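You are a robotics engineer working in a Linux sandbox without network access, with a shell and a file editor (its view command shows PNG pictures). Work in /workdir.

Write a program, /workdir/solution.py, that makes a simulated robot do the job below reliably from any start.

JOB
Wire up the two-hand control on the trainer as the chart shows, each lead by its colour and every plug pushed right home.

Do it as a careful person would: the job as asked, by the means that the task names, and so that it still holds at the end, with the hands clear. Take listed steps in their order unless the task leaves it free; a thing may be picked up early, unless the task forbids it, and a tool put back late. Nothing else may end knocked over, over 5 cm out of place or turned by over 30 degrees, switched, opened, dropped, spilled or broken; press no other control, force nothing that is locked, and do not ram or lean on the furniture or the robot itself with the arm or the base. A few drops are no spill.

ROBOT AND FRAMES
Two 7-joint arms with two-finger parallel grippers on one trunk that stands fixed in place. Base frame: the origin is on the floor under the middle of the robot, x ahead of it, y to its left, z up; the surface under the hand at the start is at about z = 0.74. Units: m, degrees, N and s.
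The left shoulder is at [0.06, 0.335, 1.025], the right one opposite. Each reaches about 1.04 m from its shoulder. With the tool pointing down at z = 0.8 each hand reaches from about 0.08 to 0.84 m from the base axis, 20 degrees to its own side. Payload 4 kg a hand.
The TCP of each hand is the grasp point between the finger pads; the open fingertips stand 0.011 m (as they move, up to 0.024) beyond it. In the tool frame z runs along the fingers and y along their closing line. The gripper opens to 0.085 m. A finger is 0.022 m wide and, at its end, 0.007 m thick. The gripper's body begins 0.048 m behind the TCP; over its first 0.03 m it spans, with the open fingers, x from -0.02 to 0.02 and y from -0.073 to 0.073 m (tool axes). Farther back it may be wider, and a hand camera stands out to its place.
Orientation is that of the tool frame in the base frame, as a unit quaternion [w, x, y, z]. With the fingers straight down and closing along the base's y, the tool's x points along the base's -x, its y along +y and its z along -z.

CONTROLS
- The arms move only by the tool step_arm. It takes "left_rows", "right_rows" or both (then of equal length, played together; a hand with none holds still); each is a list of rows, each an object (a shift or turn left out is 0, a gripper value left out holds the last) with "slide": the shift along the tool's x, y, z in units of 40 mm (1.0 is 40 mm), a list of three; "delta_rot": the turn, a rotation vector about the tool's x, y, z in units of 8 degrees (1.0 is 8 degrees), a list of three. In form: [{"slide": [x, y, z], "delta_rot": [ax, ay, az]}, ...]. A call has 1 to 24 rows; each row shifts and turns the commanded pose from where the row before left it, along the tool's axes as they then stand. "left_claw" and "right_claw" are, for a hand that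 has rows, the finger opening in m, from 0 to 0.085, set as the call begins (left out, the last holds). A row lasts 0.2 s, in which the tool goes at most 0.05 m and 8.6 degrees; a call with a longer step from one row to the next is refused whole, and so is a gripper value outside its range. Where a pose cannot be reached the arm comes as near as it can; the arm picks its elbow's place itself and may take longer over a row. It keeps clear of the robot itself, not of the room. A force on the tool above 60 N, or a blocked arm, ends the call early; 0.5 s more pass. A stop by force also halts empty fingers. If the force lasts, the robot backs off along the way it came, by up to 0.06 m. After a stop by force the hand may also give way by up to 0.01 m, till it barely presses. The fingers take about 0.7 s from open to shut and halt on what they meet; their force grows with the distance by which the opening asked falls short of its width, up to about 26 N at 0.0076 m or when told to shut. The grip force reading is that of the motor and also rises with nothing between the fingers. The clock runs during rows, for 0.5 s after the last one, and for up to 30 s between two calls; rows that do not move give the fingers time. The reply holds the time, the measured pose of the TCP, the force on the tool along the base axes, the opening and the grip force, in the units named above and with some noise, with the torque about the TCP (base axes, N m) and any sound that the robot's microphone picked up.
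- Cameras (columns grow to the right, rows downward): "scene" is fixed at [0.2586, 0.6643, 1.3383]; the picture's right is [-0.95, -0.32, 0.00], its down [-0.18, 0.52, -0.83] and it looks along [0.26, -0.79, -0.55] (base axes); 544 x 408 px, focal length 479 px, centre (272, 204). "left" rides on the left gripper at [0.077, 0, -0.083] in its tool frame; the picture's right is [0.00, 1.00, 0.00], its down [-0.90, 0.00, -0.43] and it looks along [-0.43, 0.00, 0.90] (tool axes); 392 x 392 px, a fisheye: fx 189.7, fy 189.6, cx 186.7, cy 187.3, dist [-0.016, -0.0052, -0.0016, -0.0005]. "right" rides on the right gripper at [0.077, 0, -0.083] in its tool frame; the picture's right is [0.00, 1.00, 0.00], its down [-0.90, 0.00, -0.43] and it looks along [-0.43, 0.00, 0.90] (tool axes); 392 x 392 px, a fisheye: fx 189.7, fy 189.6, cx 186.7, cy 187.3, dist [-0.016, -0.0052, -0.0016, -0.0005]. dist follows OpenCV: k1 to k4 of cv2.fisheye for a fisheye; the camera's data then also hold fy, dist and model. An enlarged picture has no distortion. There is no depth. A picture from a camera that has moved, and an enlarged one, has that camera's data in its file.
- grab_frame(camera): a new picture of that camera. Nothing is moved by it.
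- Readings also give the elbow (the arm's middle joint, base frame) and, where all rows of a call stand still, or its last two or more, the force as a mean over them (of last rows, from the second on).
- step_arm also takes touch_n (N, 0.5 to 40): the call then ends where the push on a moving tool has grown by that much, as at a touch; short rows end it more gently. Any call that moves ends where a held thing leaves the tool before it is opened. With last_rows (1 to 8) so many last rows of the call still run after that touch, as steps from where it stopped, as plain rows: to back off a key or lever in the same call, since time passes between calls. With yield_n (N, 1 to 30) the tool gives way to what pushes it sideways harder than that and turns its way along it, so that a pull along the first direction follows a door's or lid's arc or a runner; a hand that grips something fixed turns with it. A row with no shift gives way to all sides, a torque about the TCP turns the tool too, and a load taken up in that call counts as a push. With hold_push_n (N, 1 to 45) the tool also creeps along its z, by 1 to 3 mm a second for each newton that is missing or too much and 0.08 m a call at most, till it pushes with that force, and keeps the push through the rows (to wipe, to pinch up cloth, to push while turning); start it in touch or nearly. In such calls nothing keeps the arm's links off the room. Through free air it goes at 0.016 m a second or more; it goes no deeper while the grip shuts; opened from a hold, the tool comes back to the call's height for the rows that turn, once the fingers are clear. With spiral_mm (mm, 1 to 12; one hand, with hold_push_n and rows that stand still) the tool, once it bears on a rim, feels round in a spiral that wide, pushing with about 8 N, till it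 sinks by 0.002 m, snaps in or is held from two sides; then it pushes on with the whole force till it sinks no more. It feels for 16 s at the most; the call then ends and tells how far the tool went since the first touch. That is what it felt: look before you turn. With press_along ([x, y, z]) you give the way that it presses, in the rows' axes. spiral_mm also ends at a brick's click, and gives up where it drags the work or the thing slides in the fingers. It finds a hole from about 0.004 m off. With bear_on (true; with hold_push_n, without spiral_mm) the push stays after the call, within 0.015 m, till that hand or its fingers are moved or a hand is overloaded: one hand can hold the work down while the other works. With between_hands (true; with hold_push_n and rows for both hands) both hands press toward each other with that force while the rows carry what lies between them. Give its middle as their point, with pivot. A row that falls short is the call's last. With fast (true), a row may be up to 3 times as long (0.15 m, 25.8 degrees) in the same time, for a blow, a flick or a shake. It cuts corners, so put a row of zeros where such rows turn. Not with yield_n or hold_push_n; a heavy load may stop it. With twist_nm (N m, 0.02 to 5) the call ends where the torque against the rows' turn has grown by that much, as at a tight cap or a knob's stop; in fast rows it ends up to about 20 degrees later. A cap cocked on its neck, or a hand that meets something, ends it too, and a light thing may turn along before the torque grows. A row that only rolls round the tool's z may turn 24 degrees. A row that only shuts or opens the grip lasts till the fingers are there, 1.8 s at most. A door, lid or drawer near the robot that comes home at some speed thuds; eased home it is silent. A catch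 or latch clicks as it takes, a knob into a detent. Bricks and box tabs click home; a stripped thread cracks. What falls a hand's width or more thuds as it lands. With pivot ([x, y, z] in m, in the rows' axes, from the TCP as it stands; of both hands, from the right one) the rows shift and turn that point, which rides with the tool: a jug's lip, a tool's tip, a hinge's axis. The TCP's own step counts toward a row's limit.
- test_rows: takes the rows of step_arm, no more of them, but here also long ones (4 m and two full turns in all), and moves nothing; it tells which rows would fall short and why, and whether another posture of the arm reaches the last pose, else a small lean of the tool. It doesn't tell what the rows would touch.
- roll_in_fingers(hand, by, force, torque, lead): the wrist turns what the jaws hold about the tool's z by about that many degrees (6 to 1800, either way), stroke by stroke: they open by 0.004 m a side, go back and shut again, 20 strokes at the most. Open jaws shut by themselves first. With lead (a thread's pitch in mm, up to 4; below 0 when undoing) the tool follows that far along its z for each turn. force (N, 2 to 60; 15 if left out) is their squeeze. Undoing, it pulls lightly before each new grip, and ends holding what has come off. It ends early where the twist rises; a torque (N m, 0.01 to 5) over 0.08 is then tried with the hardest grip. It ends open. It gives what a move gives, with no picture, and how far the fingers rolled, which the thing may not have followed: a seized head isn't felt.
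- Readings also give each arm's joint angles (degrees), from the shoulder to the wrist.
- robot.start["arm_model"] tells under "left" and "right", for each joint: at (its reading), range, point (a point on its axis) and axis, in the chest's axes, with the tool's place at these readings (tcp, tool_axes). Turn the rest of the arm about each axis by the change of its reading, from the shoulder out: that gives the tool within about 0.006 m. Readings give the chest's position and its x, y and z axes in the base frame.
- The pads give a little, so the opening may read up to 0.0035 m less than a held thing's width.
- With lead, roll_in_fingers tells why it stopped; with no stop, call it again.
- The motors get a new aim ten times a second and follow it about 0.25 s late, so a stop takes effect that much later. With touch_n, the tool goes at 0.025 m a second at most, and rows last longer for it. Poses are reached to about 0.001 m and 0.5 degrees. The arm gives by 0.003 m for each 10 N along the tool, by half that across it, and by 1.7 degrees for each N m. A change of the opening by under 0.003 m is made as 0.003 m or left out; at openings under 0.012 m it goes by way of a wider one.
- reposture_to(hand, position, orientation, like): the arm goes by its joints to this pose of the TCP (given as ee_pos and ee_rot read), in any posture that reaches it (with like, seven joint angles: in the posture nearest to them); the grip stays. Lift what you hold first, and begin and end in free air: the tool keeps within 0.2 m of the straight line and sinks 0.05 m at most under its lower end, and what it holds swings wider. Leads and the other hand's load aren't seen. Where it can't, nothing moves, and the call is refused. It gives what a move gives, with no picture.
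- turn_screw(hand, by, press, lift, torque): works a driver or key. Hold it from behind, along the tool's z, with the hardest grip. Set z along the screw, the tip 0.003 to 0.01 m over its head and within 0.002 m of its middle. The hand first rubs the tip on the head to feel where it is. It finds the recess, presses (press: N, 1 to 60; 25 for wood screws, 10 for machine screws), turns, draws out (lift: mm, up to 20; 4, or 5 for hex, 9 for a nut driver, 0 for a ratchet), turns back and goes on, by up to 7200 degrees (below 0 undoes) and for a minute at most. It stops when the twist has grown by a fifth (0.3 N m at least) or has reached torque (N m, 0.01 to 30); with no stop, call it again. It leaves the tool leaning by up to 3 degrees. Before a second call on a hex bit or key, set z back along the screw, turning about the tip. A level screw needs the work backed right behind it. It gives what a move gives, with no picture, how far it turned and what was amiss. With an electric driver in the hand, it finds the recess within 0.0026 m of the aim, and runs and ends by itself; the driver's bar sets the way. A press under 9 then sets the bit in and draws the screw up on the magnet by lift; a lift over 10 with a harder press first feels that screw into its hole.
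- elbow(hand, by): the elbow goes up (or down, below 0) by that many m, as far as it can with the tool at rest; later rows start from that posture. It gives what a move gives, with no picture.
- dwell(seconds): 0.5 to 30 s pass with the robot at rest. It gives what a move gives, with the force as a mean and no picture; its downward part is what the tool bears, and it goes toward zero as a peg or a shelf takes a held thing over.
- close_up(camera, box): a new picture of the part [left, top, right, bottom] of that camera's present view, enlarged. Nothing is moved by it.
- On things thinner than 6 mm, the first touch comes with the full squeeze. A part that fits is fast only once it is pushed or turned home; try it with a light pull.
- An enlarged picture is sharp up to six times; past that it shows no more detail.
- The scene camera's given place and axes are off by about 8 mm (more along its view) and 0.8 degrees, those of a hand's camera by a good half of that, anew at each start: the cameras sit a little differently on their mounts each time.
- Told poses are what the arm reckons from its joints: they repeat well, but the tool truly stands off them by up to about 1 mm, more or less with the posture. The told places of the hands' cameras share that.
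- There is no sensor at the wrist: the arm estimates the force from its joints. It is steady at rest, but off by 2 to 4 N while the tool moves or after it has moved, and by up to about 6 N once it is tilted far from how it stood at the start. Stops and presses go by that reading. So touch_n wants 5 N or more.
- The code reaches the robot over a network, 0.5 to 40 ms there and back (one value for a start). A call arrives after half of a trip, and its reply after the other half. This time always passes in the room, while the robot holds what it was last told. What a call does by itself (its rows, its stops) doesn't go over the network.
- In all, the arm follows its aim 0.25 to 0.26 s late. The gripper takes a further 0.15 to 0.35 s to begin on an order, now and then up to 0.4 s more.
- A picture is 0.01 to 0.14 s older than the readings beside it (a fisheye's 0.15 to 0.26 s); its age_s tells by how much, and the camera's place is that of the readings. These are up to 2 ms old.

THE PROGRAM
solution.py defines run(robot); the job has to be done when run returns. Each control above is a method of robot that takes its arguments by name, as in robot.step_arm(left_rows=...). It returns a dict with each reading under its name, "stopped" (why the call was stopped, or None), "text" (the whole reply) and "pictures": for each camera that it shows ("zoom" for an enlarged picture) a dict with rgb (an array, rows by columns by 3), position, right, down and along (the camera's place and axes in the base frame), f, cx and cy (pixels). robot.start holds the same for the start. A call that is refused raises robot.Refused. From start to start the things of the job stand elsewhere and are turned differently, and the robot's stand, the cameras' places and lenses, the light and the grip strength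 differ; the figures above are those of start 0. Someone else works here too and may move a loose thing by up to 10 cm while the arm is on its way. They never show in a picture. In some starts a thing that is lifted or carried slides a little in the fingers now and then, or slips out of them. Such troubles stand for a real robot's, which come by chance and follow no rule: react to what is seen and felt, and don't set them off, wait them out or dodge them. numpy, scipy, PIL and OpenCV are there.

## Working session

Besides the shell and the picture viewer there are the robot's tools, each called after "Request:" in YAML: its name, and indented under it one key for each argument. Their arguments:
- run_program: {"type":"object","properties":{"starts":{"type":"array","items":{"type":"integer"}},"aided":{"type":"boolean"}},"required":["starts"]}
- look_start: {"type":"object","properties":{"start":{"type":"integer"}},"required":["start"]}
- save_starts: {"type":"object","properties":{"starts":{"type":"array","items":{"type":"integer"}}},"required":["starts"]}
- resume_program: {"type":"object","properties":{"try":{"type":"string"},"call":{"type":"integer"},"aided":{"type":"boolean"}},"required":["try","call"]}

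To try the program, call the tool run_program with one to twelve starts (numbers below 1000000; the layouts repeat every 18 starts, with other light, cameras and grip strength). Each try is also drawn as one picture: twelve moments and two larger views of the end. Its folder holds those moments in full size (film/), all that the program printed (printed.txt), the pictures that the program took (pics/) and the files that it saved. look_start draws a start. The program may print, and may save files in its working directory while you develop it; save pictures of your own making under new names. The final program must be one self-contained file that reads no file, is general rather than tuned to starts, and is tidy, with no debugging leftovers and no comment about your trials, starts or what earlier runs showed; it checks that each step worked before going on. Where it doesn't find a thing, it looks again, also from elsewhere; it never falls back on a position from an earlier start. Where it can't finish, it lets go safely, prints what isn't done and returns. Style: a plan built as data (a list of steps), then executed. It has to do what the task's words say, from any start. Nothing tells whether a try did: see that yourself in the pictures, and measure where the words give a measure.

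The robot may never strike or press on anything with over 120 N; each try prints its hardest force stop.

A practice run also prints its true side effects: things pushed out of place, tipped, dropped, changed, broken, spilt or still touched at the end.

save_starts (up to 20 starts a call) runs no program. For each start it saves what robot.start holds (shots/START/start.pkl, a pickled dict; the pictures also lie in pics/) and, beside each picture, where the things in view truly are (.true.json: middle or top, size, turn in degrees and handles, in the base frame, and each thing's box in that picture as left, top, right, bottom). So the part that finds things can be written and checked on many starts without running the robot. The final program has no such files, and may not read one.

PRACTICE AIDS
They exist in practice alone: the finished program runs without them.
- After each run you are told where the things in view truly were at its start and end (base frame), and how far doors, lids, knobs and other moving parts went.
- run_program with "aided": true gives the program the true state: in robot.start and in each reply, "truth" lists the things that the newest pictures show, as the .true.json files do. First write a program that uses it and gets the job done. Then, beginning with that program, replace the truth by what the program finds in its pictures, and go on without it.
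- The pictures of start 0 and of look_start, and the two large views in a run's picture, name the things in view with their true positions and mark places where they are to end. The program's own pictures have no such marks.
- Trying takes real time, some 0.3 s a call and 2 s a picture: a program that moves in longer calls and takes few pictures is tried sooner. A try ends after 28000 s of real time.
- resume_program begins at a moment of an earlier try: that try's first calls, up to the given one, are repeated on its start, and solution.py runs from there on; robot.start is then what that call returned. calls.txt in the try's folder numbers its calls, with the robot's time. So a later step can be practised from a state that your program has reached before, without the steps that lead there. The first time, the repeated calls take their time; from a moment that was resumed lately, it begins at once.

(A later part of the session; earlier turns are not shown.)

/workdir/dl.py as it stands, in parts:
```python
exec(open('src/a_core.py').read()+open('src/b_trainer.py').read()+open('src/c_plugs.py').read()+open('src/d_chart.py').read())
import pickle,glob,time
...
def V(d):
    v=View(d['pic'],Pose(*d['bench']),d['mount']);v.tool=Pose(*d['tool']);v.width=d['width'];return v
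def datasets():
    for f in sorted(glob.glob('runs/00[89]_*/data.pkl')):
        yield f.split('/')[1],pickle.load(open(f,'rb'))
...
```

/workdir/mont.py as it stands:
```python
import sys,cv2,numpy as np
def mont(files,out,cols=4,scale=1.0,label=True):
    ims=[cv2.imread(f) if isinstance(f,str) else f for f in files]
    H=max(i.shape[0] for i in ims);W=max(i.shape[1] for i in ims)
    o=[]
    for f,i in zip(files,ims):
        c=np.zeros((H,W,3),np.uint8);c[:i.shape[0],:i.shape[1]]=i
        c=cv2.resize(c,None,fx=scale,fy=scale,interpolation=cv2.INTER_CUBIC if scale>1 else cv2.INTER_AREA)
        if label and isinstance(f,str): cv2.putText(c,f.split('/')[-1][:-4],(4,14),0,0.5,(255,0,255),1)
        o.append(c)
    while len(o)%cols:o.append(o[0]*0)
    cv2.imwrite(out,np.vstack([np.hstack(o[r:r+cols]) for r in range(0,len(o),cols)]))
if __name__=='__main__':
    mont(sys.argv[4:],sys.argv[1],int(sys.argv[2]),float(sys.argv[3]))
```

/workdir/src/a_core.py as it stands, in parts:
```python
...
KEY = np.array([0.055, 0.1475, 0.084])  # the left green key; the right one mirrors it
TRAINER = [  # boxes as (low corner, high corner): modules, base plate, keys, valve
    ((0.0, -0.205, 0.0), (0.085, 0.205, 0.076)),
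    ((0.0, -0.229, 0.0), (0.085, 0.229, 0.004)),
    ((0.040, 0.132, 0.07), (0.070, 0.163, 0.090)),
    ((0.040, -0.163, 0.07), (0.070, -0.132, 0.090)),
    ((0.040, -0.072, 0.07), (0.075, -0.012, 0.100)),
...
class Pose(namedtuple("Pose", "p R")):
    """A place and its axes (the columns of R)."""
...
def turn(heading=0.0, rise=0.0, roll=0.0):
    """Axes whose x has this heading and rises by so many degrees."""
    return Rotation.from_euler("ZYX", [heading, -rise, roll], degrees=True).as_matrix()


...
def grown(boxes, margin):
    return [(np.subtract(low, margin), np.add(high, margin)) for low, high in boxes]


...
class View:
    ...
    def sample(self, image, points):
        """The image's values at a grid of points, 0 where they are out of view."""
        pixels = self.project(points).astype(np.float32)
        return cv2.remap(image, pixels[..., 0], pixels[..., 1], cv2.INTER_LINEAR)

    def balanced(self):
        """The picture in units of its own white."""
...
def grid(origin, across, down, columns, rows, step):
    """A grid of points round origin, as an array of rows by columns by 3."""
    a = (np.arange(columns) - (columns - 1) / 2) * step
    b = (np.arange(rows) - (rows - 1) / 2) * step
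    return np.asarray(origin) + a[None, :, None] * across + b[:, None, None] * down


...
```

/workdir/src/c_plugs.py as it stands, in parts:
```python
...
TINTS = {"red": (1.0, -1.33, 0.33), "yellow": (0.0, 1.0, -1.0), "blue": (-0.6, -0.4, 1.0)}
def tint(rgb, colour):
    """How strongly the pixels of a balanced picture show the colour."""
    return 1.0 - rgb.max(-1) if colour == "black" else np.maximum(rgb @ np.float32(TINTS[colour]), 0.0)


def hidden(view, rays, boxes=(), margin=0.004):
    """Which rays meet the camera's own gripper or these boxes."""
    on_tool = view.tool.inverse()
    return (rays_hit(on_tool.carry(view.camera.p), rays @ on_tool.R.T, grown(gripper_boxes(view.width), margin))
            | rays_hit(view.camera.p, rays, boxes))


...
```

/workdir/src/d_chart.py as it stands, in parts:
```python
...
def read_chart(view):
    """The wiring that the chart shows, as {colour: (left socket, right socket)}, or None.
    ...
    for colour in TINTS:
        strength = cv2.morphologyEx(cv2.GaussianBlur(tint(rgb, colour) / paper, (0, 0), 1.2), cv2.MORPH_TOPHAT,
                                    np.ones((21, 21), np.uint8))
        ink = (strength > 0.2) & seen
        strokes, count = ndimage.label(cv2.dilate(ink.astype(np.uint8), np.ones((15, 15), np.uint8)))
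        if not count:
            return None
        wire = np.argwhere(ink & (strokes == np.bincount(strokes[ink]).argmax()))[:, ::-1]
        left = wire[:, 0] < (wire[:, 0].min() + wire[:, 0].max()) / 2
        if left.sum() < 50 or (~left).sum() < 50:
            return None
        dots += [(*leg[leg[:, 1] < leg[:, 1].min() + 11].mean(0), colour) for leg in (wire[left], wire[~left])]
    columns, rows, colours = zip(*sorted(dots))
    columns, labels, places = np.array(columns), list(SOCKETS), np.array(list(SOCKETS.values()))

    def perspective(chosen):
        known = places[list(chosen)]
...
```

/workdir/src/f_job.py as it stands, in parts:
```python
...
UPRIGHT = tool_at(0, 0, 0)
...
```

```bash
cd /workdir && cat src/b_trainer.py src/c_plugs.py src/e_grips.py
```

```text
# ----------------------------------------------------------------------------------------
# Finding the trainer
# ----------------------------------------------------------------------------------------

def bench_from_keys(picture):
    """A rough bench frame from the two green keys in a picture, or None."""
    view = View(picture, placed(0, 0, TABLE_Z))
    red, green, blue = np.moveaxis(view.balanced(), -1, 0)
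    mask = (green - np.maximum(red, blue) > 0.2 * green + 0.02).astype(np.uint8)
    _, _, stats, middles = cv2.connectedComponentsWithStats(mask)
    keys = []
    for area, middle in zip(stats[1:, cv2.CC_STAT_AREA], middles[1:]):
        if view.rays(middle)[2] < -0.2:
            point = view.on_plane(middle, 2, KEY[2])
            size = np.sqrt(area) * np.linalg.norm(point - view.camera.p) / view.focal[0]
            if 0.007 < size < 0.028 and 0.25 < point[0] < 1.0 and abs(point[1]) < 0.5:
                keys.append(point)
    pairs = [(abs(np.linalg.norm(a - b) - 2 * KEY[1]), a, b) for a, b in itertools.permutations(keys, 2)
             if a[1] - b[1] > 0.22]
    error, left, right = min(pairs, key=lambda pair: pair[0], default=(1.0, None, None))
    if error > 0.02:
        return None
    axes = turn(np.degrees(np.arctan2(right[0] - left[0], left[1] - right[1])))
    return Pose((left + right) / 2 - axes @ (KEY * [1, 0, 1]) + TABLE_Z * Z, axes)


def find_collars(view):
    """The sockets' middles in a picture of the face, as {place along the face: pixel}."""
    step = 0.0004
    points = grid([0, 0, SOCKET_Z], -Y, -Z, 1200, 180, step)
    shade = view.sample(view.balanced().min(-1), points)
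    panel = cv2.morphologyEx(shade, cv2.MORPH_CLOSE, np.ones((61, 61), np.uint8))
    discs = []
    for outline in cv2.findContours((shade < 0.68 * panel).astype(np.uint8), cv2.RETR_LIST, cv2.CHAIN_APPROX_NONE)[0]:
        if len(outline) > 80:
            middle, (short, long), _ = cv2.fitEllipse(outline)
            round_enough = 0.8 * COLLAR < short * step and long * step < 1.2 * COLLAR and long < 1.12 * short
            if round_enough and abs(cv2.contourArea(outline) / (np.pi * short * long / 4) - 1) < 0.012:
                discs.append(points[0, 0] - step * (middle[0] * Y + middle[1] * Z))
    places = np.array(list(SOCKETS.values()))
    best = {}
    for a, b in itertools.combinations(discs, 2):
        for place_a, place_b in itertools.permutations(places, 2):
            scale = (a[1] - b[1]) / (place_a - place_b)
            middle = a + (b - a) * place_a / (place_a - place_b)
            if abs(scale - 1) < 0.15 and abs(middle[1]) < 0.03 and abs(a[2] - b[2]) < 0.1 * abs(a[1] - b[1]):
                expected = middle + np.outer(places, (a - b) / (place_a - place_b))
                match = {place: disc for place, spot in zip(places, expected) for disc in discs
                         if np.linalg.norm(disc - spot) < 0.003}
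                best = max(best, match, key=len)
    return {place: view.project(disc) for place, disc in best.items()} if len(best) >= 4 else {}


def fit_bench(sightings, rough):
    """The bench frame and the camera's mount that best explain the sockets seen in several pictures."""
    def bench(values):
        return rough @ placed(*values[:3], values[3])

    def misfit(values):
        errors = [(View(picture, bench(values), values[4:]).project([[0, y, SOCKET_Z] for y in collars])
                   - list(collars.values())).ravel() / 0.4 for picture, collars in sightings]
        return np.concatenate(errors + [[(bench(values).p[2] - TABLE_Z) / 0.001], values[4:7] / 0.003, values[7:] / 0.006])

    fit = least_squares(misfit, np.zeros(10), x_scale=[0.001] * 3 + [0.2] + [0.001] * 3 + [0.003] * 3, loss="soft_l1")
    return bench(fit.x), fit.x[4:], np.median(np.abs(fit.fun)) * 0.4


# ----------------------------------------------------------------------------------------
# Finding plugs
# ----------------------------------------------------------------------------------------

EDGE_BIAS = 0.45  # pixels by which an edge shows inside its true place
TINTS = {"red": (1.0, -1.33, 0.33), "yellow": (0.0, 1.0, -1.0), "blue": (-0.6, -0.4, 1.0)}


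def tint(rgb, colour):
    """How strongly the pixels of a balanced picture show the colour."""
    return 1.0 - rgb.max(-1) if colour == "black" else np.maximum(rgb @ np.float32(TINTS[colour]), 0.0)


def hidden(view, rays, boxes=(), margin=0.004):
    """Which rays meet the camera's own gripper or these boxes."""
    on_tool = view.tool.inverse()
    return (rays_hit(on_tool.carry(view.camera.p), rays @ on_tool.R.T, grown(gripper_boxes(view.width), margin))
            | rays_hit(view.camera.p, rays, boxes))


def colour_map(view, colour, points, boxes):
    """From 0 to 1: whether the colour shows at a millimetre grid of points that the boxes do not hide."""
    balanced = view.balanced()
    rgb = view.sample(balanced, points)
    rays = points[::2, ::2] - view.camera.p
    rays /= np.linalg.norm(rays, axis=-1, keepdims=True)
    seen = (rays @ view.camera.R[:, 2] > 0.55) & ~hidden(view, rays, boxes)
    seen = seen.repeat(2, 0).repeat(2, 1)[:len(points), :points.shape[1]]
    seen &= view.sample(np.ones(balanced.shape[:2], np.float32), points) > 0.99
    top = rgb.max(-1)
    table = np.maximum(cv2.dilate(cv2.blur(np.where(seen, rgb.min(-1), 0), (9, 9)), np.ones((71, 71), np.uint8)), 0.3)
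    if colour == "black":
        strength = np.where(top - rgb.min(-1) < 0.16, (0.66 - top / table) / 0.22, 0)
    else:
        strength = (tint(rgb, colour) / table - 0.2) / 0.2
    return (np.clip(strength, 0, 1) * seen).astype(np.float32)


def plug_template(heading):
    """A filter that answers 1 to a plug of this heading on a millimetre grid."""
    along, across = np.moveaxis(grid([0, 0, 0], Y, X, 81, 81, 1.0) @ turn(heading), -1, 0)[:2]
    zones = [(0.72, -13, 13, 2.5, 5.5), (0.12, -24, -16, 0, 2.5), (0.22, -35, -25, 0, 2),
             (-0.70, -13, 13, 12, 16), (-0.35, 22, 33, 0, 5), (-0.35, -35, -24, 6, 10)]
    template = np.zeros(along.shape, np.float32)
    for weight, back, front, inner, outer in zones:
        zone = (along >= back) & (along <= front) & (np.abs(across) >= inner) & (np.abs(across) <= outer)
        template += weight * zone / zone.sum()
    return template


def spot_plugs(view, colour, middle, reach, boxes):
    """Likely plugs of this colour on the table within reach of middle, as (score, pose), the best first."""
    size = 2 * round(reach / 0.001)
    points = grid([middle[0], middle[1], PLUG_HALF], Y, X, size, size, 0.001)
    strength = colour_map(view, colour, points, boxes)
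    headings = np.arange(-180, 180, 10)
    patches, _ = ndimage.label(cv2.dilate((cv2.blur(strength, (9, 9)) > 0.6).astype(np.uint8), np.ones((81, 81), np.uint8)))
    spots = []
    for patch in ndimage.find_objects(patches):
        scores = np.array([cv2.filter2D(strength[patch], -1, plug_template(heading), borderType=cv2.BORDER_CONSTANT)
                           for heading in headings])
        best = scores.max(0)
        for i, j in np.argwhere((best > 0.5) & (best == ndimage.maximum_filter(best, 15))):
            spots.append((float(best[i, j]), Pose(points[patch][i, j], turn(headings[scores[:, i, j].argmax()]))))
    return distinct(spots)


def distinct(spots):
    """Of spots that lie together, the best only."""
    kept = []
    for score, pose in sorted(spots, key=lambda spot: -spot[0]):
        if all(np.linalg.norm(pose.p - other.p) > 0.012 for _, other in kept):
            kept.append((score, pose))
    return kept


def plug_parts(edge=0.002):
    """Points on the two convex parts of a plug, its rounded body and its cone."""
    circle = np.exp(2j * np.pi * np.arange(24) / 24)
    ring = np.column_stack([np.zeros(24), circle.real, circle.imag])
    ball = np.vstack([ring * np.cos(a) + X * np.sin(a) for a in np.linspace(-np.pi / 2, np.pi / 2, 9)])
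    body = [(np.array([BODY_HALF, PLUG_HALF, PLUG_HALF]) - edge) * signs + edge * ball[(ball * signs).min(1) > -1e-9]
            for signs in itertools.product((-1, 1), repeat=3)]
    return np.vstack(body), np.vstack([0.0042 * ring - BODY_HALF * X, 0.0028 * ring - (BODY_HALF + CONE) * X])


PLUG_PARTS = plug_parts()


def plug_outline(view, pose):
    """Points of the plug that make its outline in the picture, and the outline's outward normals."""
    flat = [view.project(pose.carry(part)).astype(np.float32) for part in PLUG_PARTS]
    hulls = [cv2.convexHull(pixels, returnPoints=False).ravel() for pixels in flat]
    points, normals = [], []
    for i, count in enumerate((110, 40)):
        order = np.append(hulls[i], hulls[i][0])
        corners, sides = PLUG_PARTS[i][order], np.diff(flat[i][order], axis=0)
        lengths = np.linalg.norm(sides, axis=1) + 1e-9
        ends = np.cumsum(lengths)
        for way in (np.arange(count) + 0.5) / count * ends[-1]:
            k = np.searchsorted(ends, way)
            point = corners[k + 1] + (corners[k] - corners[k + 1]) * (ends[k] - way) / lengths[k]
            on_cord = point[0] < -BODY_HALF - CONE + 0.0005 and abs(point[1]) < 0.0024
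            covered = cv2.pointPolygonTest(flat[1 - i][hulls[1 - i]], view.project(pose.carry(point)).tolist(), True) > -2
            if not on_cord and not covered:
                points.append(point)
                normals.append([sides[k, 1] / lengths[k], -sides[k, 0] / lengths[k]])
    return np.array(points), np.array(normals)


def nearest_edges(image, pixels, normals, reach):
    """Where the image falls off most along the normals, within reach of the pixels; nan where it does not."""
    steps = np.arange(-round(reach) - 3, round(reach) + 4)
    lines = (pixels[:, None] + steps[:, None] * normals[:, None]).astype(np.float32)
    values = cv2.remap(image, lines[..., 0], lines[..., 1], cv2.INTER_LINEAR, borderMode=cv2.BORDER_REPLICATE)
    fall = -np.gradient(values, axis=1)
    peak = (fall * (1 - 0.5 * (steps / steps[-1]) ** 2))[:, 1:-1].argmax(1) + 1
    before, at, after = (fall[np.arange(len(peak)), peak + k] for k in (-1, 0, 1))
    shift = steps[peak] + np.clip((after - before) / np.maximum(2 * (2 * at - before - after), 1e-9), -0.5, 0.5)
    return pixels + normals * np.where(at > 0.012, shift + EDGE_BIAS, np.nan)[:, None]


def fit_outline(view, image, outline, guess, give, start=np.zeros(6)):
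    """The pose near guess whose outline best fits the image's edges, and the share of it that does.

    outline(pose) gives the outline's points in the thing's own frame and its normals in the picture.
    give is how far the pose may differ from guess: along its x, y, z and in heading, rise and roll.
    """
    image = cv2.GaussianBlur(image, (0, 0), 1.0)
    scale = view.focal[0] / np.linalg.norm(guess.p - view.camera.p)
    values = np.divide(start, give)

    def pose(values):
        return guess @ placed(*(values * give))

    def gaps(values):
        return ((view.project(pose(values).carry(points)) - edges) * normals).sum(1) / scale

    for reach in (0.004, 0.003, 0.002, 0.001, 0.0007):
        points, normals = outline(pose(values))
        pixels = view.project(pose(values).carry(points))
        shown = (pixels.min(1) > 4) & (pixels.max(1) < len(image) - 4)
        if shown.sum() < 12:
            return guess, 0.0
        points, normals, count = points[shown], normals[shown], max(len(points), 30)
        edges = nearest_edges(image, pixels[shown], normals, reach * scale)
        for _ in range(3):
            gap = gaps(values)
            slope = np.nan_to_num(np.column_stack([(gaps(values + 0.01 * unit) - gap) / 0.01 for unit in np.eye(6)]))
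            weight = np.nan_to_num(1 / (1 + (gap / (0.2 * reach)) ** 2)) / 0.0003 ** 2
            values = values - np.linalg.solve(slope.T * weight @ slope + np.eye(6),
                                              slope.T @ np.nan_to_num(weight * gap) + values)
    return pose(values), np.sum(np.abs(gaps(values)) < 0.0003) / count


def fit_plug(view, colour, guess, give, starts=(np.zeros(6),), where="loose"):
    """The pose of a loose, held or plugged plug in a close picture, and the share of its outline that bears it out."""
    def outline(pose):
        points, normals = plug_outline(view, pose)
        pixels = view.project(pose.carry(points))
        free = ~hidden(view, view.rays(pixels + 2 * normals), margin=0.0003 if where == "held" else 0.002)
        if where == "held":
            free &= points[:, 0] < -0.009
            free |= (points[:, 0] > BODY_HALF - 0.002) & (np.abs(points[:, 1]) < PLUG_HALF - 0.001)
        if where == "plugged":
            free &= points[:, 0] < 0.002
        return points[free], normals[free]

    image = tint(view.balanced(), colour)
    best = guess, -1.0
    for start in starts:
        fit = fit_outline(view, image, outline, guess, np.array(give), start)
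        if fit[1] > best[1] + 0.04:
            best = fit
        if best[1] > 0.93:
            break
    return best


def fit_loose_plug(view, colour, spot):
    """As fit_plug, for a plug that shows at this spot: it lies on the table or, failing that, on cords."""
    best = fit_plug(view, colour, spot, (0.01, 0.01, 0.002, 20, 3, 2))
    sight = (view.camera.p - spot.p) / (view.camera.p - spot.p)[2]
    for height, rise in itertools.product((0.006, 0.014, 0.024), (0, 20, -20)):
        if best[1] > 0.88:
            break
        fit = fit_plug(view, colour, spot.shifted(height * sight) @ placed(0, 0, 0, 0, rise), (0.01, 0.01, 0.006, 20, 12, 12))
        if fit[1] > best[1] + 0.06 and fit[0].p[2] > PLUG_HALF - 0.002:
            best = fit
    return best


def fit_socket(view, place):
    """The middle of the socket before a held plug, and the share of its collar that bears it out."""
    angles = np.radians(np.arange(-160, 161, 4))
    rim = COLLAR / 2 * (np.outer(np.sin(angles), Y) + np.outer(np.cos(angles), Z))

    def outline(pose):
        pixels = view.project(pose.carry(rim))
        along = np.gradient(pixels, axis=0)
        normals = along[:, ::-1] * [1, -1] / np.linalg.norm(along, axis=1, keepdims=True)
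        normals *= np.sign(((pixels - view.project(pose.p)) * normals).sum(1, keepdims=True))
        free = ~hidden(view, view.rays(pixels + 4 * normals), margin=0.0005)
        return rim[free], normals[free]

    give = np.array([0.0002, 0.002, 0.002, 0.1, 0.1, 0.1])
    pose, share = fit_outline(view, 1 - view.balanced().min(-1), outline, placed(0, place, SOCKET_Z), give)
    return pose.p, share


# ----------------------------------------------------------------------------------------
# Choosing a grip
# ----------------------------------------------------------------------------------------

Grip = namedtuple("Grip", "tool opening spot on_cord")


class Patch:
    """What lies on the table round a place, colour by colour, on a millimetre grid."""

    def __init__(self, view, middle, reach, boxes):
        size = 2 * round(reach / 0.001)
        self.points = grid([middle[0], middle[1], PLUG_HALF], Y, X, size, size, 0.001)
        self.maps = {colour: colour_map(view, colour, self.points, boxes) for colour in COLOURS}

    def at(self, image, points):
        """The image's values under these points."""
        cells = (np.asarray(points)[..., :2] - self.points[0, 0, :2]) / 0.001
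        return ndimage.map_coordinates(image.astype(np.float32), np.moveaxis(cells, -1, 0), order=1)

    def others(self, colour):
        """Where leads of other colours lie."""
        return np.max([self.maps[other] for other in COLOURS if other != colour], 0) > 0.5

    def clutter(self, colour, plug):
        """Where other cords and where other plugs lie."""
        along, across = np.moveaxis(plug.inverse().carry(self.points), -1, 0)[:2]
        itself = (np.abs(across) < PLUG_HALF + 0.003) & (along > -0.06) & (along < BODY_HALF + PIN + 0.002)
        pin = (np.abs(across) < 0.005) & (along > 0) & (along < BODY_HALF + PIN + 0.002)
        lying = ((self.others(colour) & ~pin) | ((self.maps[colour] > 0.5) & ~itself)).astype(np.uint8)
        lying = cv2.morphologyEx(lying, cv2.MORPH_OPEN, np.ones((3, 3), np.uint8))
        disc = cv2.getStructuringElement(cv2.MORPH_ELLIPSE, (9, 9))
        return lying, cv2.dilate(cv2.morphologyEx(lying, cv2.MORPH_OPEN, disc), np.ones((5, 5), np.uint8))

    def follow_cord(self, colour, plug):
        """Places on the plug's cord, a centimetre apart and headed toward the plug."""
        here, heading, places = plug.carry([-BODY_HALF - CONE, 0, 0]), plug.heading, []
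        bends = np.arange(-30, 31, 5)
        for _ in range(8):
            ways = np.array([-turn(heading + bend)[:, 0] for bend in bends])
            lines = here + ways[:, None] * np.linspace(0.005, 0.015, 6)[:, None]
            strength = self.at(self.maps[colour], lines).mean(1)
            if strength.max() < 0.15:
                break
            heading += np.average(bends, weights=strength ** 4)
            here = here - 0.01 * turn(heading)[:, 0]
            places.append(placed(here[0], here[1], 0.003, heading))
        return places


def gripper_points(width):
    """Points all over the gripper and its camera, in the tool frame."""
    clouds = []
    for low, high in gripper_boxes(width) + [CAMERA_BOX]:
        pitch = 0.004 if high[2] > 0 else 0.012
        axes = [np.linspace(a, b, 2 + int((b - a) / pitch)) for a, b in zip(low, high)]
        clouds.append(np.stack(np.meshgrid(*axes), -1).reshape(-1, 3))
    return np.vstack(clouds)


def grips(plug, cord, patch, colour, boxes):
    """The grips that keep clear of the boxes and of other plugs, the plainest first."""
    cords, plugs = patch.clutter(colour, plug)
    propped = plug.p[2] > PLUG_HALF + 0.003
    lying = placed(*plug.p, plug.heading, plug.rise) if propped else placed(*plug.p[:2], PLUG_HALF, plug.heading)
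    spots = [(cost, lying @ placed(along, 0, 0), False) for along, cost in ((-0.003, 0), (-0.006, 1), (0.003, 3), (-0.01, 6))]
    spots += [(13 + 1.5 * i, spot, True) for i, spot in enumerate(cord)]
    options = [(cost + (skew / 13) ** 2 + (lean / 8) ** 2 / 1.5 + abs(roll) / 1.3 + (slack < 0.01) * 2 + (floor > 0.002) * 1.5,
                spot, on_cord, skew, lean, roll, slack, floor)
               for (cost, spot, on_cord), skew, lean, roll, slack, floor in itertools.product(
                   spots, (0, -10, 10, -20, 20, -30, 30), (0, 10, 20, 30, -15), (0, -12, 12), (0.016, 0.008), (0.0015, 0.0048))
               if not (on_cord and (roll or floor > 0.002))]
    clouds = {}
    for _, spot, on_cord, skew, lean, roll, slack, floor in sorted(options, key=lambda option: option[0]):
        width = 0.004 if on_cord else 2 * PLUG_HALF
        opening = round(width / np.cos(np.radians(skew)) + 0.022 * np.tan(np.radians(abs(skew))) + slack, 3)
        opening = max(opening, 0.014)
        if (opening, width) not in clouds:
            clouds[opening, width] = np.vstack([gripper_points(opening), gripper_points(width)])
        tool = tool_at(*spot.p, spot.heading + skew, lean + spot.rise, roll)
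        under = max(spot.p[2] - PLUG_HALF - 0.00018 * abs(spot.rise), 0)
        sunk = under + floor - on_cord * 0.001 - lean * 0.00004 - tool.carry(clouds[opening, width])[:, 2].min()
        tool = tool.shifted(tool.R[:, 2] * sunk / tool.R[2, 2])
        points = tool.carry(clouds[opening, width])
        low = points[points[:, 2] < under + 0.015]
        if (clearance(points, boxes) > 0.004 and patch.at(plugs, low).max() < 0.5
                and (floor > 0.002 or patch.at(cords, low[low[:, 2] < under + 0.0045]).max() < 0.5)):
            yield Grip(tool, opening, spot, on_cord)
```

```bash
cd /workdir && cat > t30.py <<'EOF'
exec(open('dl.py').read())
import sys
def dbg(view,out):
    points = grid([0.25, 0, 0.14], -Y, -turn(0, 54)[:, 0], 760, 400, 0.001)
    rgb = view.sample(view.balanced(), points)
    seen = ~hidden(view, points - view.camera.p, grown(TRAINER, 0.004))
    paper = np.maximum(cv2.morphologyEx(rgb.min(-1), cv2.MORPH_CLOSE, np.ones((21, 21), np.uint8)), 0.3)
    ims=[np.clip(rgb[...,::-1]*200,0,255).astype(np.uint8)]
    for colour in TINTS:
        strength = cv2.morphologyEx(cv2.GaussianBlur(tint(rgb, colour) / paper, (0, 0), 1.2), cv2.MORPH_TOPHAT,np.ones((21, 21), np.uint8))
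        ink = (strength > 0.2) & seen
        im=cv2.cvtColor(np.clip(strength*400,0,255).astype(np.uint8),cv2.COLOR_GRAY2BGR);im[ink]=(0,0,255)
        ims.append(im)
    cv2.imwrite(out,np.vstack([np.hstack(ims[:2]),np.hstack(ims[2:])]))
D=pickle.load(open('runs/019_start58/views.pkl','rb'))
for n in (12,13):
    dbg(V(D[n]),f'v/c{n}.png')
EOF
python3 t30.py
```

```text
(no output)
```

View /workdir/v/c12.png

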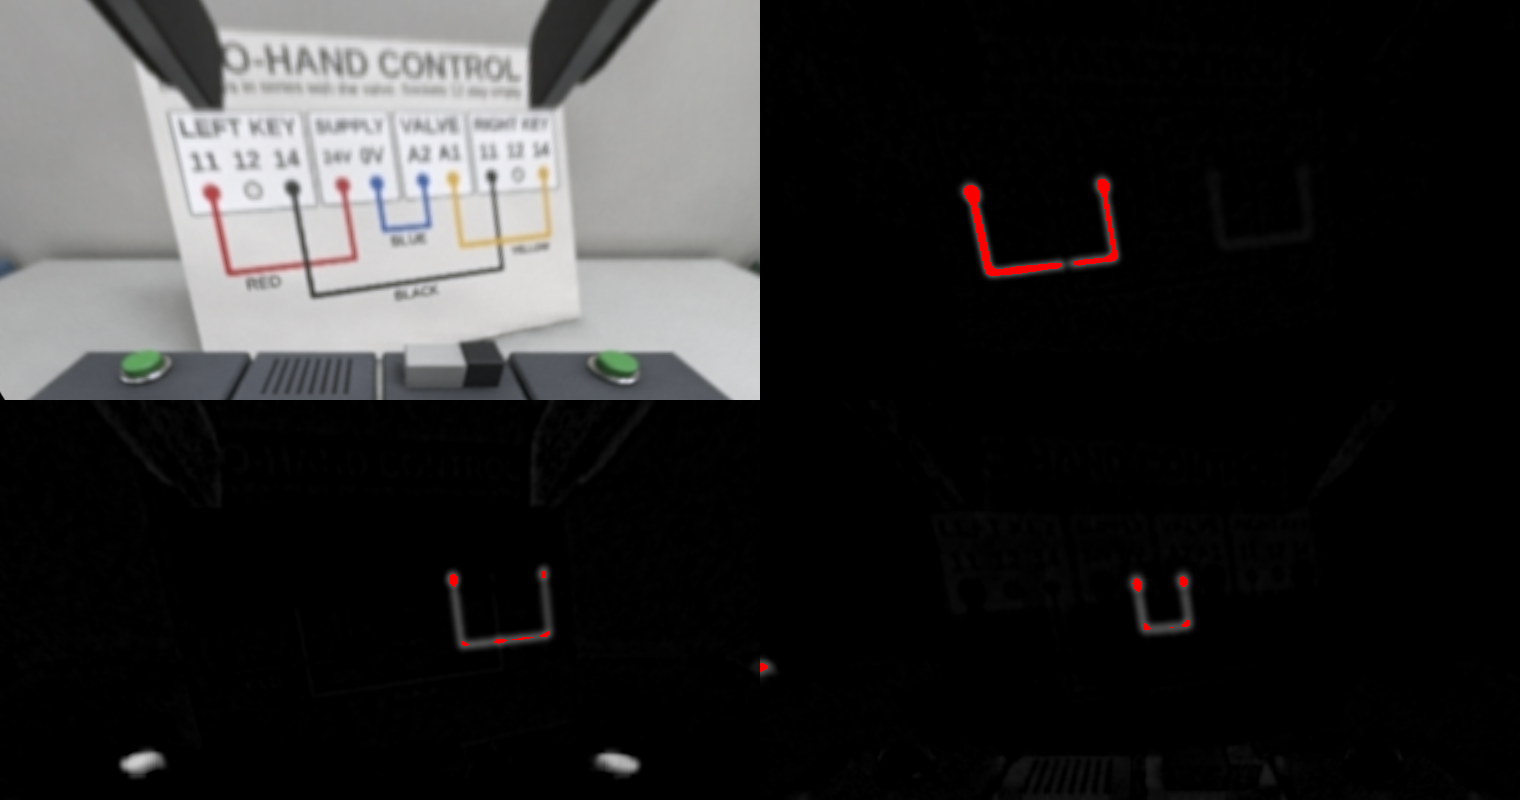

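```bash
cd /workdir && python3 - <<'EOF'
s=open('src/d_chart.py').read()
old=s[s.index("        ink = (strength > 0.2) & seen"):s.index("        left = wire[:, 0]")]
new='''        ink = (strength > 0.08) & seen
        strokes, count = ndimage.label(cv2.dilate(ink.astype(np.uint8), np.ones((15, 15), np.uint8)))
        if not count:
            return None
        ink &= strokes == np.bincount(strokes[ink], strength[ink]).argmax()
        wire = np.argwhere(ink & (strength > 0.35 * strength[ink].max()))[:, ::-1]
'''
open('src/d_chart.py','w').write(s.replace(old,new))
EOF
cat > t31.py <<'EOF'
exec(open('dl.py').read())
TRUE={'red':('LEFT KEY 11','SUPPLY 24V'),'black':('LEFT KEY 14','RIGHT KEY 11'),'blue':('SUPPLY 0V','VALVE A2'),'yellow':('VALVE A1','RIGHT KEY 14')}
import os
if not os.path.exists('charts.pkl'):
    C=[]
    for f in sorted(glob.glob('runs/01*/views.pkl')):
        for n,d in enumerate(pickle.load(open(f,'rb'))):
            t=Pose(*d['tool'])@UPRIGHT if 0 else Pose(*d['tool'])
            if t.p[2]>0.21 and t.R[0,2]>0.6 and d['pic'].get('model')!='fisheye':C.append((f.split('/')[1],n,d))
    for name,D in datasets():
        for k,v in D.items():
            if isinstance(v,list):
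                for n,d in enumerate(v):
                    if isinstance(d,dict) and 'tool' in d:
                        t=Pose(*d['tool'])
                        if t.p[2]>0.2 and t.R[0,2]>0.6 and d['pic'].get('model')!='fisheye':C.append((name,n,d))
    pickle.dump(C,open('charts.pkl','wb'))
C=pickle.load(open('charts.pkl','rb'))
ok=0
for name,n,d in C:
    r=read_chart(V(d))
    if r==TRUE:ok+=1
    else:print(name,n,r)
print(ok,len(C),C[0][2]['pic']['rgb'].shape)
EOF
python3 t31.py
```

```text
019_start58 15 None
019_start58 19 None
56 58 (392, 392, 3)
```

```bash
cd /workdir && cat > t32.py <<'EOF'
exec(open('t31.py').read().split("ok=0")[0])
import collections
rng=np.random.default_rng(0)
for sig,sat,noise in ((0.8,1,0),(1.4,1,0),(0,0.7,0),(1,0.75,4),(0,1,8),(2,1,0)):
    c=collections.Counter()
    for name,n,d in C:
        v=V(d);im=v.rgb.astype(np.float32)
        if sig:im=cv2.GaussianBlur(im,(0,0),sig)
        g=im.mean(-1,keepdims=True);im=g+sat*(im-g)+rng.normal(0,noise,im.shape)
        v.rgb=np.clip(im,0,255).astype(np.uint8)
        r=read_chart(v);c['ok' if r==TRUE else 'none' if r is None else 'WRONG']+=1
        if r!=TRUE and sig<1.2:print('   ',name,n,r)
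    print(sig,sat,noise,dict(c))
EOF
python3 t32.py
```

```text
    019_start58 15 None
    019_start58 19 None
0.8 1 0 {'ok': 56, 'none': 2}
1.4 1 0 {'ok': 51, 'none': 7}
    019_start58 15 None
    019_start58 19 None
0 0.7 0 {'ok': 56, 'none': 2}
    019_start58 15 None
    019_start58 19 None
1 0.75 4 {'ok': 56, 'none': 2}
    012_start19 12 None
    014_start27 12 None
    016_start30 12 None
    016_start35 9 None
    019_start44 12 None
    019_start44 14 None
    019_start52 12 None
    019_start58 15 None
    019_start58 19 None
    009_start4 16 None
    009_start7 1 None
    009_start7 27 None
0 1 8 {'ok': 46, 'none': 12}
2 1 0 {'ok': 28, 'none': 30}
```

```bash
cd /workdir && ls runs/019_start35 && cat runs/019_start35/printed.txt && cat anom.py && grep -l "let_go" runs/01*/log.txt | xargs grep "let_go" | head -40; tail -3 runs/019_start35/calls.txt
```

```text
calls.txt
film
film.png
log.txt
pics
printed.txt
solution.py
views.pkl
seated 8 views 100 real 975 s
import sys,re,glob
for d in sys.argv[1:]:
    L=open(d+'/log.txt').read().splitlines();print('#',d)
    for l in L:
        w=l.split()
        bad=('!!' in l or 'spiral' in l or 'NONE' in l or 'CORD' in l or 'stopped' in l or 'pop' in l or 'thud' in l or 'noreach' in l
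          or ('push' in l and 'snap' not in l) or ('lay_down' in l and '0.012)' not in l)
          or (' held ' in l and 'fit' in l and float(w[-1])<0.88) or ('socket' in l and float(w[-1])<0.85)
          or ('grip' in l and not re.search(r'along -3 skew -?0 ',l)))
        m=re.search(r'move .*0.002.* F \[\s*(\S+)\s+(\S+)\s+(\S+)\s*\]',l)
        if m and ('snap' not in l and abs(float(m[1]))>11 or abs(float(m[1]))>26):bad=True
        m=re.search(r'socket \[\s*(\S+)\s+(\S+)\s+(\S+)\s*\]',l)
        if m and max(abs(float(m[2])),abs(float(m[3])))>1.1:bad=True
        if bad:print(' ',l[:170])
runs/012_start21/log.txt:[398] !! let_go the black plug found no good hold
runs/012_start21/log.txt:[510] !! let_go the black plug found no good hold
runs/012_start21/log.txt:[582] !! let_go the left hand was stopped: stopped in row 5 (left hand): the force on the tool changed by as much as was asked; the commanded pose now lies on the row's line, as far along as the tool got
runs/012_start21/log.txt:[645] !! let_go the right hand was stopped: stopped in row 6 (right hand): the force on the tool changed by as much as was asked; the commanded pose now lies on the row's line, as far along as the tool got
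runs/012_start21/log.txt:[672] !! let_go no loose black plug can be taken
runs/012_start21/log.txt:[794] !! let_go no loose black plug can be taken
runs/012_start21/log.txt:[858] !! let_go no loose black plug can be taken
runs/012_start21/log.txt:[913] !! let_go no loose black plug can be taken
runs/016_start35/log.txt:[316] !! let_go the blue plug found no good hold
runs/016_start35/log.txt:[358] !! let_go the right hand fell short
runs/016_start35/log.txt:[480] !! let_go the blue plug found no good hold
runs/016_start35/log.txt:[592] !! let_go the blue plug found no good hold
runs/016_start35/log.txt:[696] !! let_go the blue plug found no good hold
runs/019_start58/log.txt:[64] !! let_go the chart cannot be read
runs/019_start58/log.txt:[76] !! let_go the chart cannot be read
404 555.4 s close_up
405 557.8 s step_arm
406 560.6 s step_arm
```

```bash
cd /workdir && cat runs/019_start31/log.txt | cut -c1-200 | head -230
```

```text
[0]   parking left [-35.  14. -16.  92.   4.  74. 160.]
[0]   parked left [-35.  14. -16.  92.   4.  74. 160.]
[0]   parking right [-31.  14. -12.  92.   3.  74. 161.]
[0]   parked right [-31.  14. -12.  92.   3.  74. 161.]
[26]   parking right [-57.  19. -48.  91.  15.  76. 149.]
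[26]   parked right [-57.  19. -48.  91.  15.  76. 149.]
[42] bench left [519.9  29.1 737.6] 0.07 [-0.9 -4.4 -0.2] [ 0.2 -0.7  0.4]
[42] bench right [520.   29.2 739.5] -0.08 [-3.7  0.7 -5.6] [ 0.4 -0.2  0.4]
[45] == connect black LEFT KEY 14
[49] search ('black', 1) ['(-55.0,138.2,6.5 h-10.0 r-0.0)', '(-86.0,-57.8,6.5 h-10.0 r-0.0)', '(-109.0,143.2,6.5 h-180.0 r-0.0)']
[52]   fit v14 black  (-57.8,139.8,6.9 h-9.0 r1.7) 0.99
[52]   fit v14 black  (-57.8,139.8,6.9 h-9.0 r1.7) 0.99
[52] grip left (-57.8,139.8,6.9 h-9.0 r1.7) along -3 skew 0 lean -2 roll 1 w 29 z 25.7 
[56]   fit v16 black  (-57.6,139.8,6.5 h-9.0 r1.5) 1.00
[65] held (2.6,0.0,-20.2 h0.0 r1.6) 0.0127
[68]   fit v17 black held (2.0,-0.6,-20.2 h-0.1 r1.4) 1.00
[72]   fit v18 black held (1.2,-0.2,-20.2 h-0.0 r2.5) 1.00
[72]   socket [-0.1  0.2 -0. ] 0.87
[75] start (-32.0,111.3,60.3 h-0.1 r-2.5)
[77]   move left {'step': 0.002} (-22.7,111.8,60.6 h-0.1 r-2.7) F [-1.5 -2.   1.3] w 0.0127  
[80]   move left {'step': 0.002} (-15.5,111.8,60.6 h-0.2 r-3.6) F [-17.4   1.    7.2] w 0.0127  ['heard: snap']
[81] push snap end (-16.0,111.9,60.2 h0.0 r-2.4) ff 29.8
[86]   fit v19 black  (-15.3,111.4,39.9 h0.2 r0.3) 0.97
[86] == aside
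[88] search ('black', 1) ['(-86.8,-60.1,6.5 h0.0 r0.0)', '(-142.8,-55.1,6.5 h170.0 r0.0)', '(-242.8,-92.1,6.5 h-100.0 r-0.0)']
[91]   fit v21 black  (-89.7,-59.3,7.7 h1.4 r2.3) 0.98
[91]   fit v21 black  (-89.7,-59.3,7.8 h1.4 r2.4) 0.98
[91] grip left (-89.7,-59.3,7.7 h1.4 r2.3) along -3 skew 0 lean -2 roll 0 w 29 z 25.7 
[95]   fit v23 black  (-89.5,-59.0,6.0 h1.4 r0.9) 1.00
[103] held (2.6,0.0,-20.6 h0.0 r0.8) 0.0132
[103]   fit v24 black held (2.6,-0.3,-20.4 h0.2 r1.0) 1.00
[103] lay_down (-0.1, np.float64(0.0753), 0.012)
[118] == connect blue SUPPLY 0V
[124]   parking left [-47.  16. -32.  92.   9.  75. 155.]
[124]   parked left [-47.  16. -32.  92.   9.  75. 155.]
[135]   parking right [-57.  19. -48.  91.  14.  76. 149.]
[135]   parked right [-57.  19. -48.  91.  14.  76. 149.]
[140]   parking left [-47.  16. -32.  91.   9.  75. 154.]
[140]   parked left [-47.  16. -32.  91.   9.  75. 154.]
[143] search ('blue', 1) ['(-107.9,-113.4,6.5 h10.0 r0.0)', '(-100.9,-172.4,6.5 h10.0 r0.0)']
[146]   fit v31 blue  (-110.5,-114.3,7.2 h7.2 r1.3) 0.99
[146]   fit v31 blue  (-110.5,-114.3,7.2 h7.2 r1.3) 0.99
[146] grip right (-110.5,-114.3,7.2 h7.2 r1.3) along -3 skew 0 lean -1 roll 0 w 29 z 25.7 
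[149]   fit v33 blue  (-110.8,-114.5,6.9 h7.2 r-0.8) 1.00
[157] held (2.4,0.0,-18.4 h0.0 r-0.7) 0.0127
[164]   fit v34 blue held (2.4,-0.3,-18.5 h-0.2 r-0.8) 1.00
[169]   fit v35 blue held (2.4,-0.3,-18.5 h-0.2 r-0.8) 1.00
[169]   socket [-0.1  0.2 -0.2] 1.00
[173] start (-34.6,26.5,57.9 h-0.0 r0.7)
[176]   move right {'step': 0.002} (-27.2,26.6,58.4 h-0.0 r0.3) F [-5.4 -2.   1.9] w 0.0127  
[178]   move right {'step': 0.002} (-17.4,26.5,58.4 h0.3 r-0.1) F [-16.   -3.9   4.6] w 0.0127  ['heard: snap']
[180] push snap end (-17.8,26.4,58.0 h0.1 r0.9) ff 30.5
[188]   parking right [-54.  17. -42.  92.  12.  75. 152.]
[188]   parked right [-54.  17. -42.  92.  12.  75. 152.]
[192]   fit v36 blue  (-15.4,25.7,40.0 h0.0 r-0.1) 1.00
[192] == connect blue VALVE A2
[193] search ('blue', -1) ['(-111.0,-111.5,6.5 h-70.0 r-0.0)']
[198]   parking left [-46.  16. -31.  92.   8.  75. 156.]
[198]   parked left [-46.  16. -31.  92.   8.  75. 156.]
[201]   fit v38 blue  (-111.4,-107.1,6.5 h-68.3 r0.3) 1.00
[201]   fit v38 blue  (-111.4,-107.1,6.5 h-68.3 r0.3) 1.00
[201] grip right (-111.4,-107.1,6.5 h-68.3 r0.3) along -3 skew 0 lean -0 roll 0 w 29 z 25.7 
[206]   fit v40 blue  (-111.5,-106.7,6.7 h-68.2 r0.2) 1.00
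[214] held (2.9,0.0,-19.4 h0.0 r0.3) 0.0132
[219]   fit v41 blue held (2.7,-0.4,-19.8 h-0.4 r-0.2) 1.00
[223]   fit v42 blue held (2.7,-0.2,-19.8 h-0.4 r-0.2) 1.00
[223]   socket [-0.1  0.2  0.1] 1.00
[226] start (-35.2,-25.0,59.7 h0.4 r-0.2)
[228]   move right {'step': 0.002} (-27.6,-25.3,59.5 h0.4 r-0.1) F [-5.  -0.7  1. ] w 0.0132  
[230]   move right {'step': 0.002} (-17.3,-25.2,60.0 h0.5 r-0.6) F [-15.1  -4.9   4.8] w 0.0132  ['heard: snap']
[232] push snap end (-17.6,-25.2,59.7 h0.3 r0.2) ff 29.6
[237]   fit v43 blue  (-14.9,-26.0,40.0 h0.2 r-0.2) 1.00
[237] == connect yellow VALVE A1
[239] search ('yellow', 1) ['(-55.4,-247.6,6.5 h-10.0 r-0.0)', '(-77.4,-327.6,6.5 h-20.0 r-0.0)']
[242]   fit v45 yellow  (-58.3,-248.1,6.1 h-15.6 r1.3) 1.00
[242]   fit v45 yellow  (-58.3,-248.1,6.0 h-15.6 r1.3) 1.00
[242] grip right (-58.3,-248.1,6.0 h-15.6 r1.3) along -3 skew 0 lean -1 roll 0 w 29 z 25.7 
[246]   fit v47 yellow  (-58.5,-247.9,6.3 h-15.5 r0.2) 1.00
[256] held (3.1,0.0,-19.8 h0.0 r0.2) 0.0127
[264]   fit v48 yellow held (2.6,-0.0,-20.1 h-0.2 r-0.1) 1.00
[269]   fit v49 yellow held (2.7,-0.2,-20.0 h-0.3 r0.2) 1.00
[269]   socket [-0.1  0.3  0. ] 1.00
[274] start (-34.7,-61.9,59.5 h0.5 r-0.3)
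[276]   move right {'step': 0.002} (-26.8,-61.6,59.8 h0.5 r-0.7) F [-5.9 -2.3  1.7] w 0.0127  
[278]   move right {'step': 0.002} (-17.1,-61.7,60.1 h0.5 r-1.1) F [-16.6  -3.2   6.6] w 0.0127  ['heard: snap']
[280] push snap end (-17.4,-61.7,59.8 h0.5 r-0.3) ff 29.4
[284]   fit v50 yellow  (-14.7,-61.9,39.9 h0.3 r-0.2) 1.00
[284] == connect yellow RIGHT KEY 14
[287] search ('yellow', -1) ['(-118.2,-219.7,6.5 h-70.0 r-0.0)']
[290]   fit v52 yellow  (-118.0,-218.0,6.1 h-67.9 r0.6) 0.97
[290]   fit v52 yellow  (-118.0,-218.0,6.1 h-67.9 r0.6) 0.97
[290] grip right (-118.0,-218.0,6.1 h-67.9 r0.6) along -3 skew -0 lean -1 roll -1 w 29 z 25.7 
[296]   fit v54 yellow  (-118.1,-218.0,6.3 h-68.0 r0.7) 1.00
[303] held (3.0,0.0,-20.1 h0.0 r0.8) 0.0132
[307]   fit v55 yellow held (2.5,-0.3,-20.1 h-0.5 r0.7) 1.00
[311]   fit v56 yellow held (2.8,-0.3,-20.2 h-0.4 r0.5) 1.00
[311]   socket [-0.1 -0.   0.2] 1.00
[316] start (-34.9,-183.1,60.6 h0.4 r-0.9)
[318]   move right {'step': 0.002} (-26.4,-182.7,60.1 h0.5 r-1.1) F [-4.9  0.8  2.2] w 0.0132  
[321]   move right {'step': 0.002} (-16.7,-182.9,60.3 h0.5 r-1.7) F [-16.6  -1.5   5.2] w 0.0132  ['heard: snap']
[322] push snap end (-17.0,-182.9,59.9 h0.4 r-0.7) ff 29.8
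[327]   fit v57 yellow  (-14.6,-183.7,39.9 h0.2 r-0.5) 1.00
[327] == connect black RIGHT KEY 11
[329] search ('black', -1) ['(-102.8,74.3,6.5 h20.0 r0.0)', '(-172.8,145.3,6.5 h-160.0 r-0.0)', '(-135.8,163.3,6.5 h30.0 r0.0)']
[332]   fit v59 black  (-105.7,74.9,7.1 h20.4 r0.9) 0.98
[332]   fit v59 black  (-105.6,75.0,6.3 h20.5 r1.6) 0.99
[332] grip right (-105.6,75.0,6.3 h20.5 r1.6) along -3 skew -0 lean -2 roll -1 w 29 z 25.7 
[336]   fit v61 black  (-105.3,75.3,5.5 h20.3 r1.8) 1.00
[344] held (2.5,0.0,-20.3 h0.0 r2.0) 0.0132
[353]   fit v62 black held (2.2,0.0,-20.3 h-0.1 r1.8) 1.00
[358]   fit v63 black held (2.7,-0.7,-20.1 h-0.2 r2.0) 1.00
[358]   socket [-0.  -0.2  0.2] 1.00
[360] start (-34.1,-110.4,60.5 h0.2 r-2.4)
[362]   move right {'step': 0.002} (-25.7,-110.9,60.2 h0.2 r-2.6) F [-4.5 -1.6  0.5] w 0.0127  
[365]   move right {'step': 0.002} (-19.8,-110.9,60.6 h0.5 r-3.3) F [-19.9  -3.1   6.9] w 0.0127  
[366]   move right {'step': 0.002} (-19.5,-110.8,60.7 h0.5 r-3.6) F [-24.3  -4.3   8.4] w 0.0127  
[368]   move right {'step': 0.002} (-15.0,-110.8,59.8 h0.5 r-3.6) F [-24.8  -4.4   4.8] w 0.0132  ['heard: snap']
[370] push snap end (-15.5,-111.0,59.3 h0.3 r-2.2) ff 29.9
[375]   fit v64 black  (-14.8,-111.5,39.6 h-0.2 r-0.0) 1.00
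[375] == connect red SUPPLY 24V
[379]   parking right [-55.  18. -44.  91.  13.  76. 151.]
[379]   parked right [-55.  18. -44.  91.  13.  76. 151.]
[381] search ('red', -1) ['(-42.9,214.0,6.5 h-10.0 r-0.0)', '(-27.9,293.0,6.5 h-10.0 r-0.0)', '(-61.9,220.0,6.5 h160.0 r0.0)']
[384]   fit v66 red  (-46.6,214.6,6.4 h-10.9 r0.6) 1.00
[384]   fit v66 red  (-46.6,214.6,6.5 h-10.9 r0.6) 1.00
[384] grip left (-46.6,214.6,6.4 h-10.9 r0.6) along -3 skew 0 lean -1 roll 1 w 29 z 25.7 
[387]   fit v68 red  (-47.2,215.0,7.1 h-10.9 r0.3) 1.00
[396] held (2.4,0.0,-19.5 h0.0 r0.1) 0.0127
[404]   fit v69 red held (2.1,-0.5,-20.0 h0.0 r-0.6) 1.00
[408]   fit v70 red held (2.0,-0.2,-19.8 h0.0 r-0.1) 1.00
[408]   socket [-0.1  0.2  0.1] 1.00
[411] start (-34.1,62.1,60.4 h0.4 r0.2)
[413]   move left {'step': 0.002} (-26.8,62.2,59.9 h0.3 r-0.1) F [-6.7  0.9  3.2] w 0.0127  
[416]   move left {'step': 0.002} (-17.0,62.3,60.3 h0.0 r-1.1) F [-24.5   4.1   8.3] w 0.0127  ['heard: snap']
[418] push snap end (-17.3,62.3,60.0 h0.3 r-0.3) ff 29.6
[423]   fit v71 red  (-15.0,61.7,40.1 h0.1 r-0.3) 1.00
[423] == connect red LEFT KEY 11
[425] search ('red', 1) ['(-88.4,204.1,6.5 h50.0 r0.0)']
[428]   fit v73 red  (-89.5,204.0,6.5 h51.0 r1.0) 1.00
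[428]   fit v73 red  (-89.4,204.0,6.4 h51.0 r1.1) 1.00
[428] grip left (-89.4,204.0,6.4 h51.0 r1.1) along -3 skew 0 lean -1 roll 2 w 29 z 25.7 
[433]   fit v75 red  (-89.7,203.5,6.5 h51.0 r0.4) 1.00
[440] held (3.0,0.0,-19.8 h0.0 r0.3) 0.0132
[443]   fit v76 red held (3.6,-0.2,-19.9 h0.1 r0.1) 1.00
[448]   fit v77 red held (3.5,-0.5,-19.9 h0.0 r0.2) 1.00
[448]   socket [-0.1  0.3  0.2] 0.95
[451] start (-35.9,183.9,60.5 h0.5 r0.3)
[454]   move left {'step': 0.002} (-27.7,183.9,59.8 h0.3 r-0.3) F [-6.8  0.6  0.3] w 0.0127  
[456]   move left {'step': 0.002} (-18.0,184.0,60.3 h0.0 r-1.3) F [-22.2  -0.6   9.2] w 0.0127  ['heard: snap']
[458] push snap end (-18.2,184.0,60.0 h0.4 r-0.5) ff 30.1
[463]   fit v78 red  (-14.6,183.3,40.0 h0.2 r-0.2) 1.00
[463] == connect red LEFT KEY 11
[464]   fit v79 red  (-14.5,183.2,40.1 h0.2 r-0.2) 1.00
[464] == connect black LEFT KEY 14
[466]   fit v80 black  (-15.2,111.4,40.0 h-0.0 r0.2) 1.00
[466] == connect red SUPPLY 24V
[467]   fit v81 red  (-14.8,62.0,40.1 h-0.0 r-0.2) 1.00
[467] == connect blue SUPPLY 0V
[469]   fit v82 blue  (-15.0,25.9,40.0 h-0.1 r-0.2) 1.00
[469] == connect blue VALVE A2
[470]   fit v83 blue  (-15.1,-26.1,40.1 h0.2 r-0.2) 1.00
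[470] == connect yellow VALVE A1
[472]   fit v84 yellow  (-15.3,-62.1,39.9 h0.2 r-0.4) 1.00
[472] == connect black RIGHT KEY 11
[476]   parking left [-45.  15. -29.  92.   7.  74. 156.]
[476]   parked left [-45.  15. -29.  92.   7.  74. 156.]
[480]   fit v85 black  (-14.2,-111.6,39.8 h-0.2 r-0.2) 1.00
[480] == connect yellow RIGHT KEY 14
[482]   fit v86 yellow  (-14.6,-183.6,39.9 h0.1 r-0.4) 1.00
```

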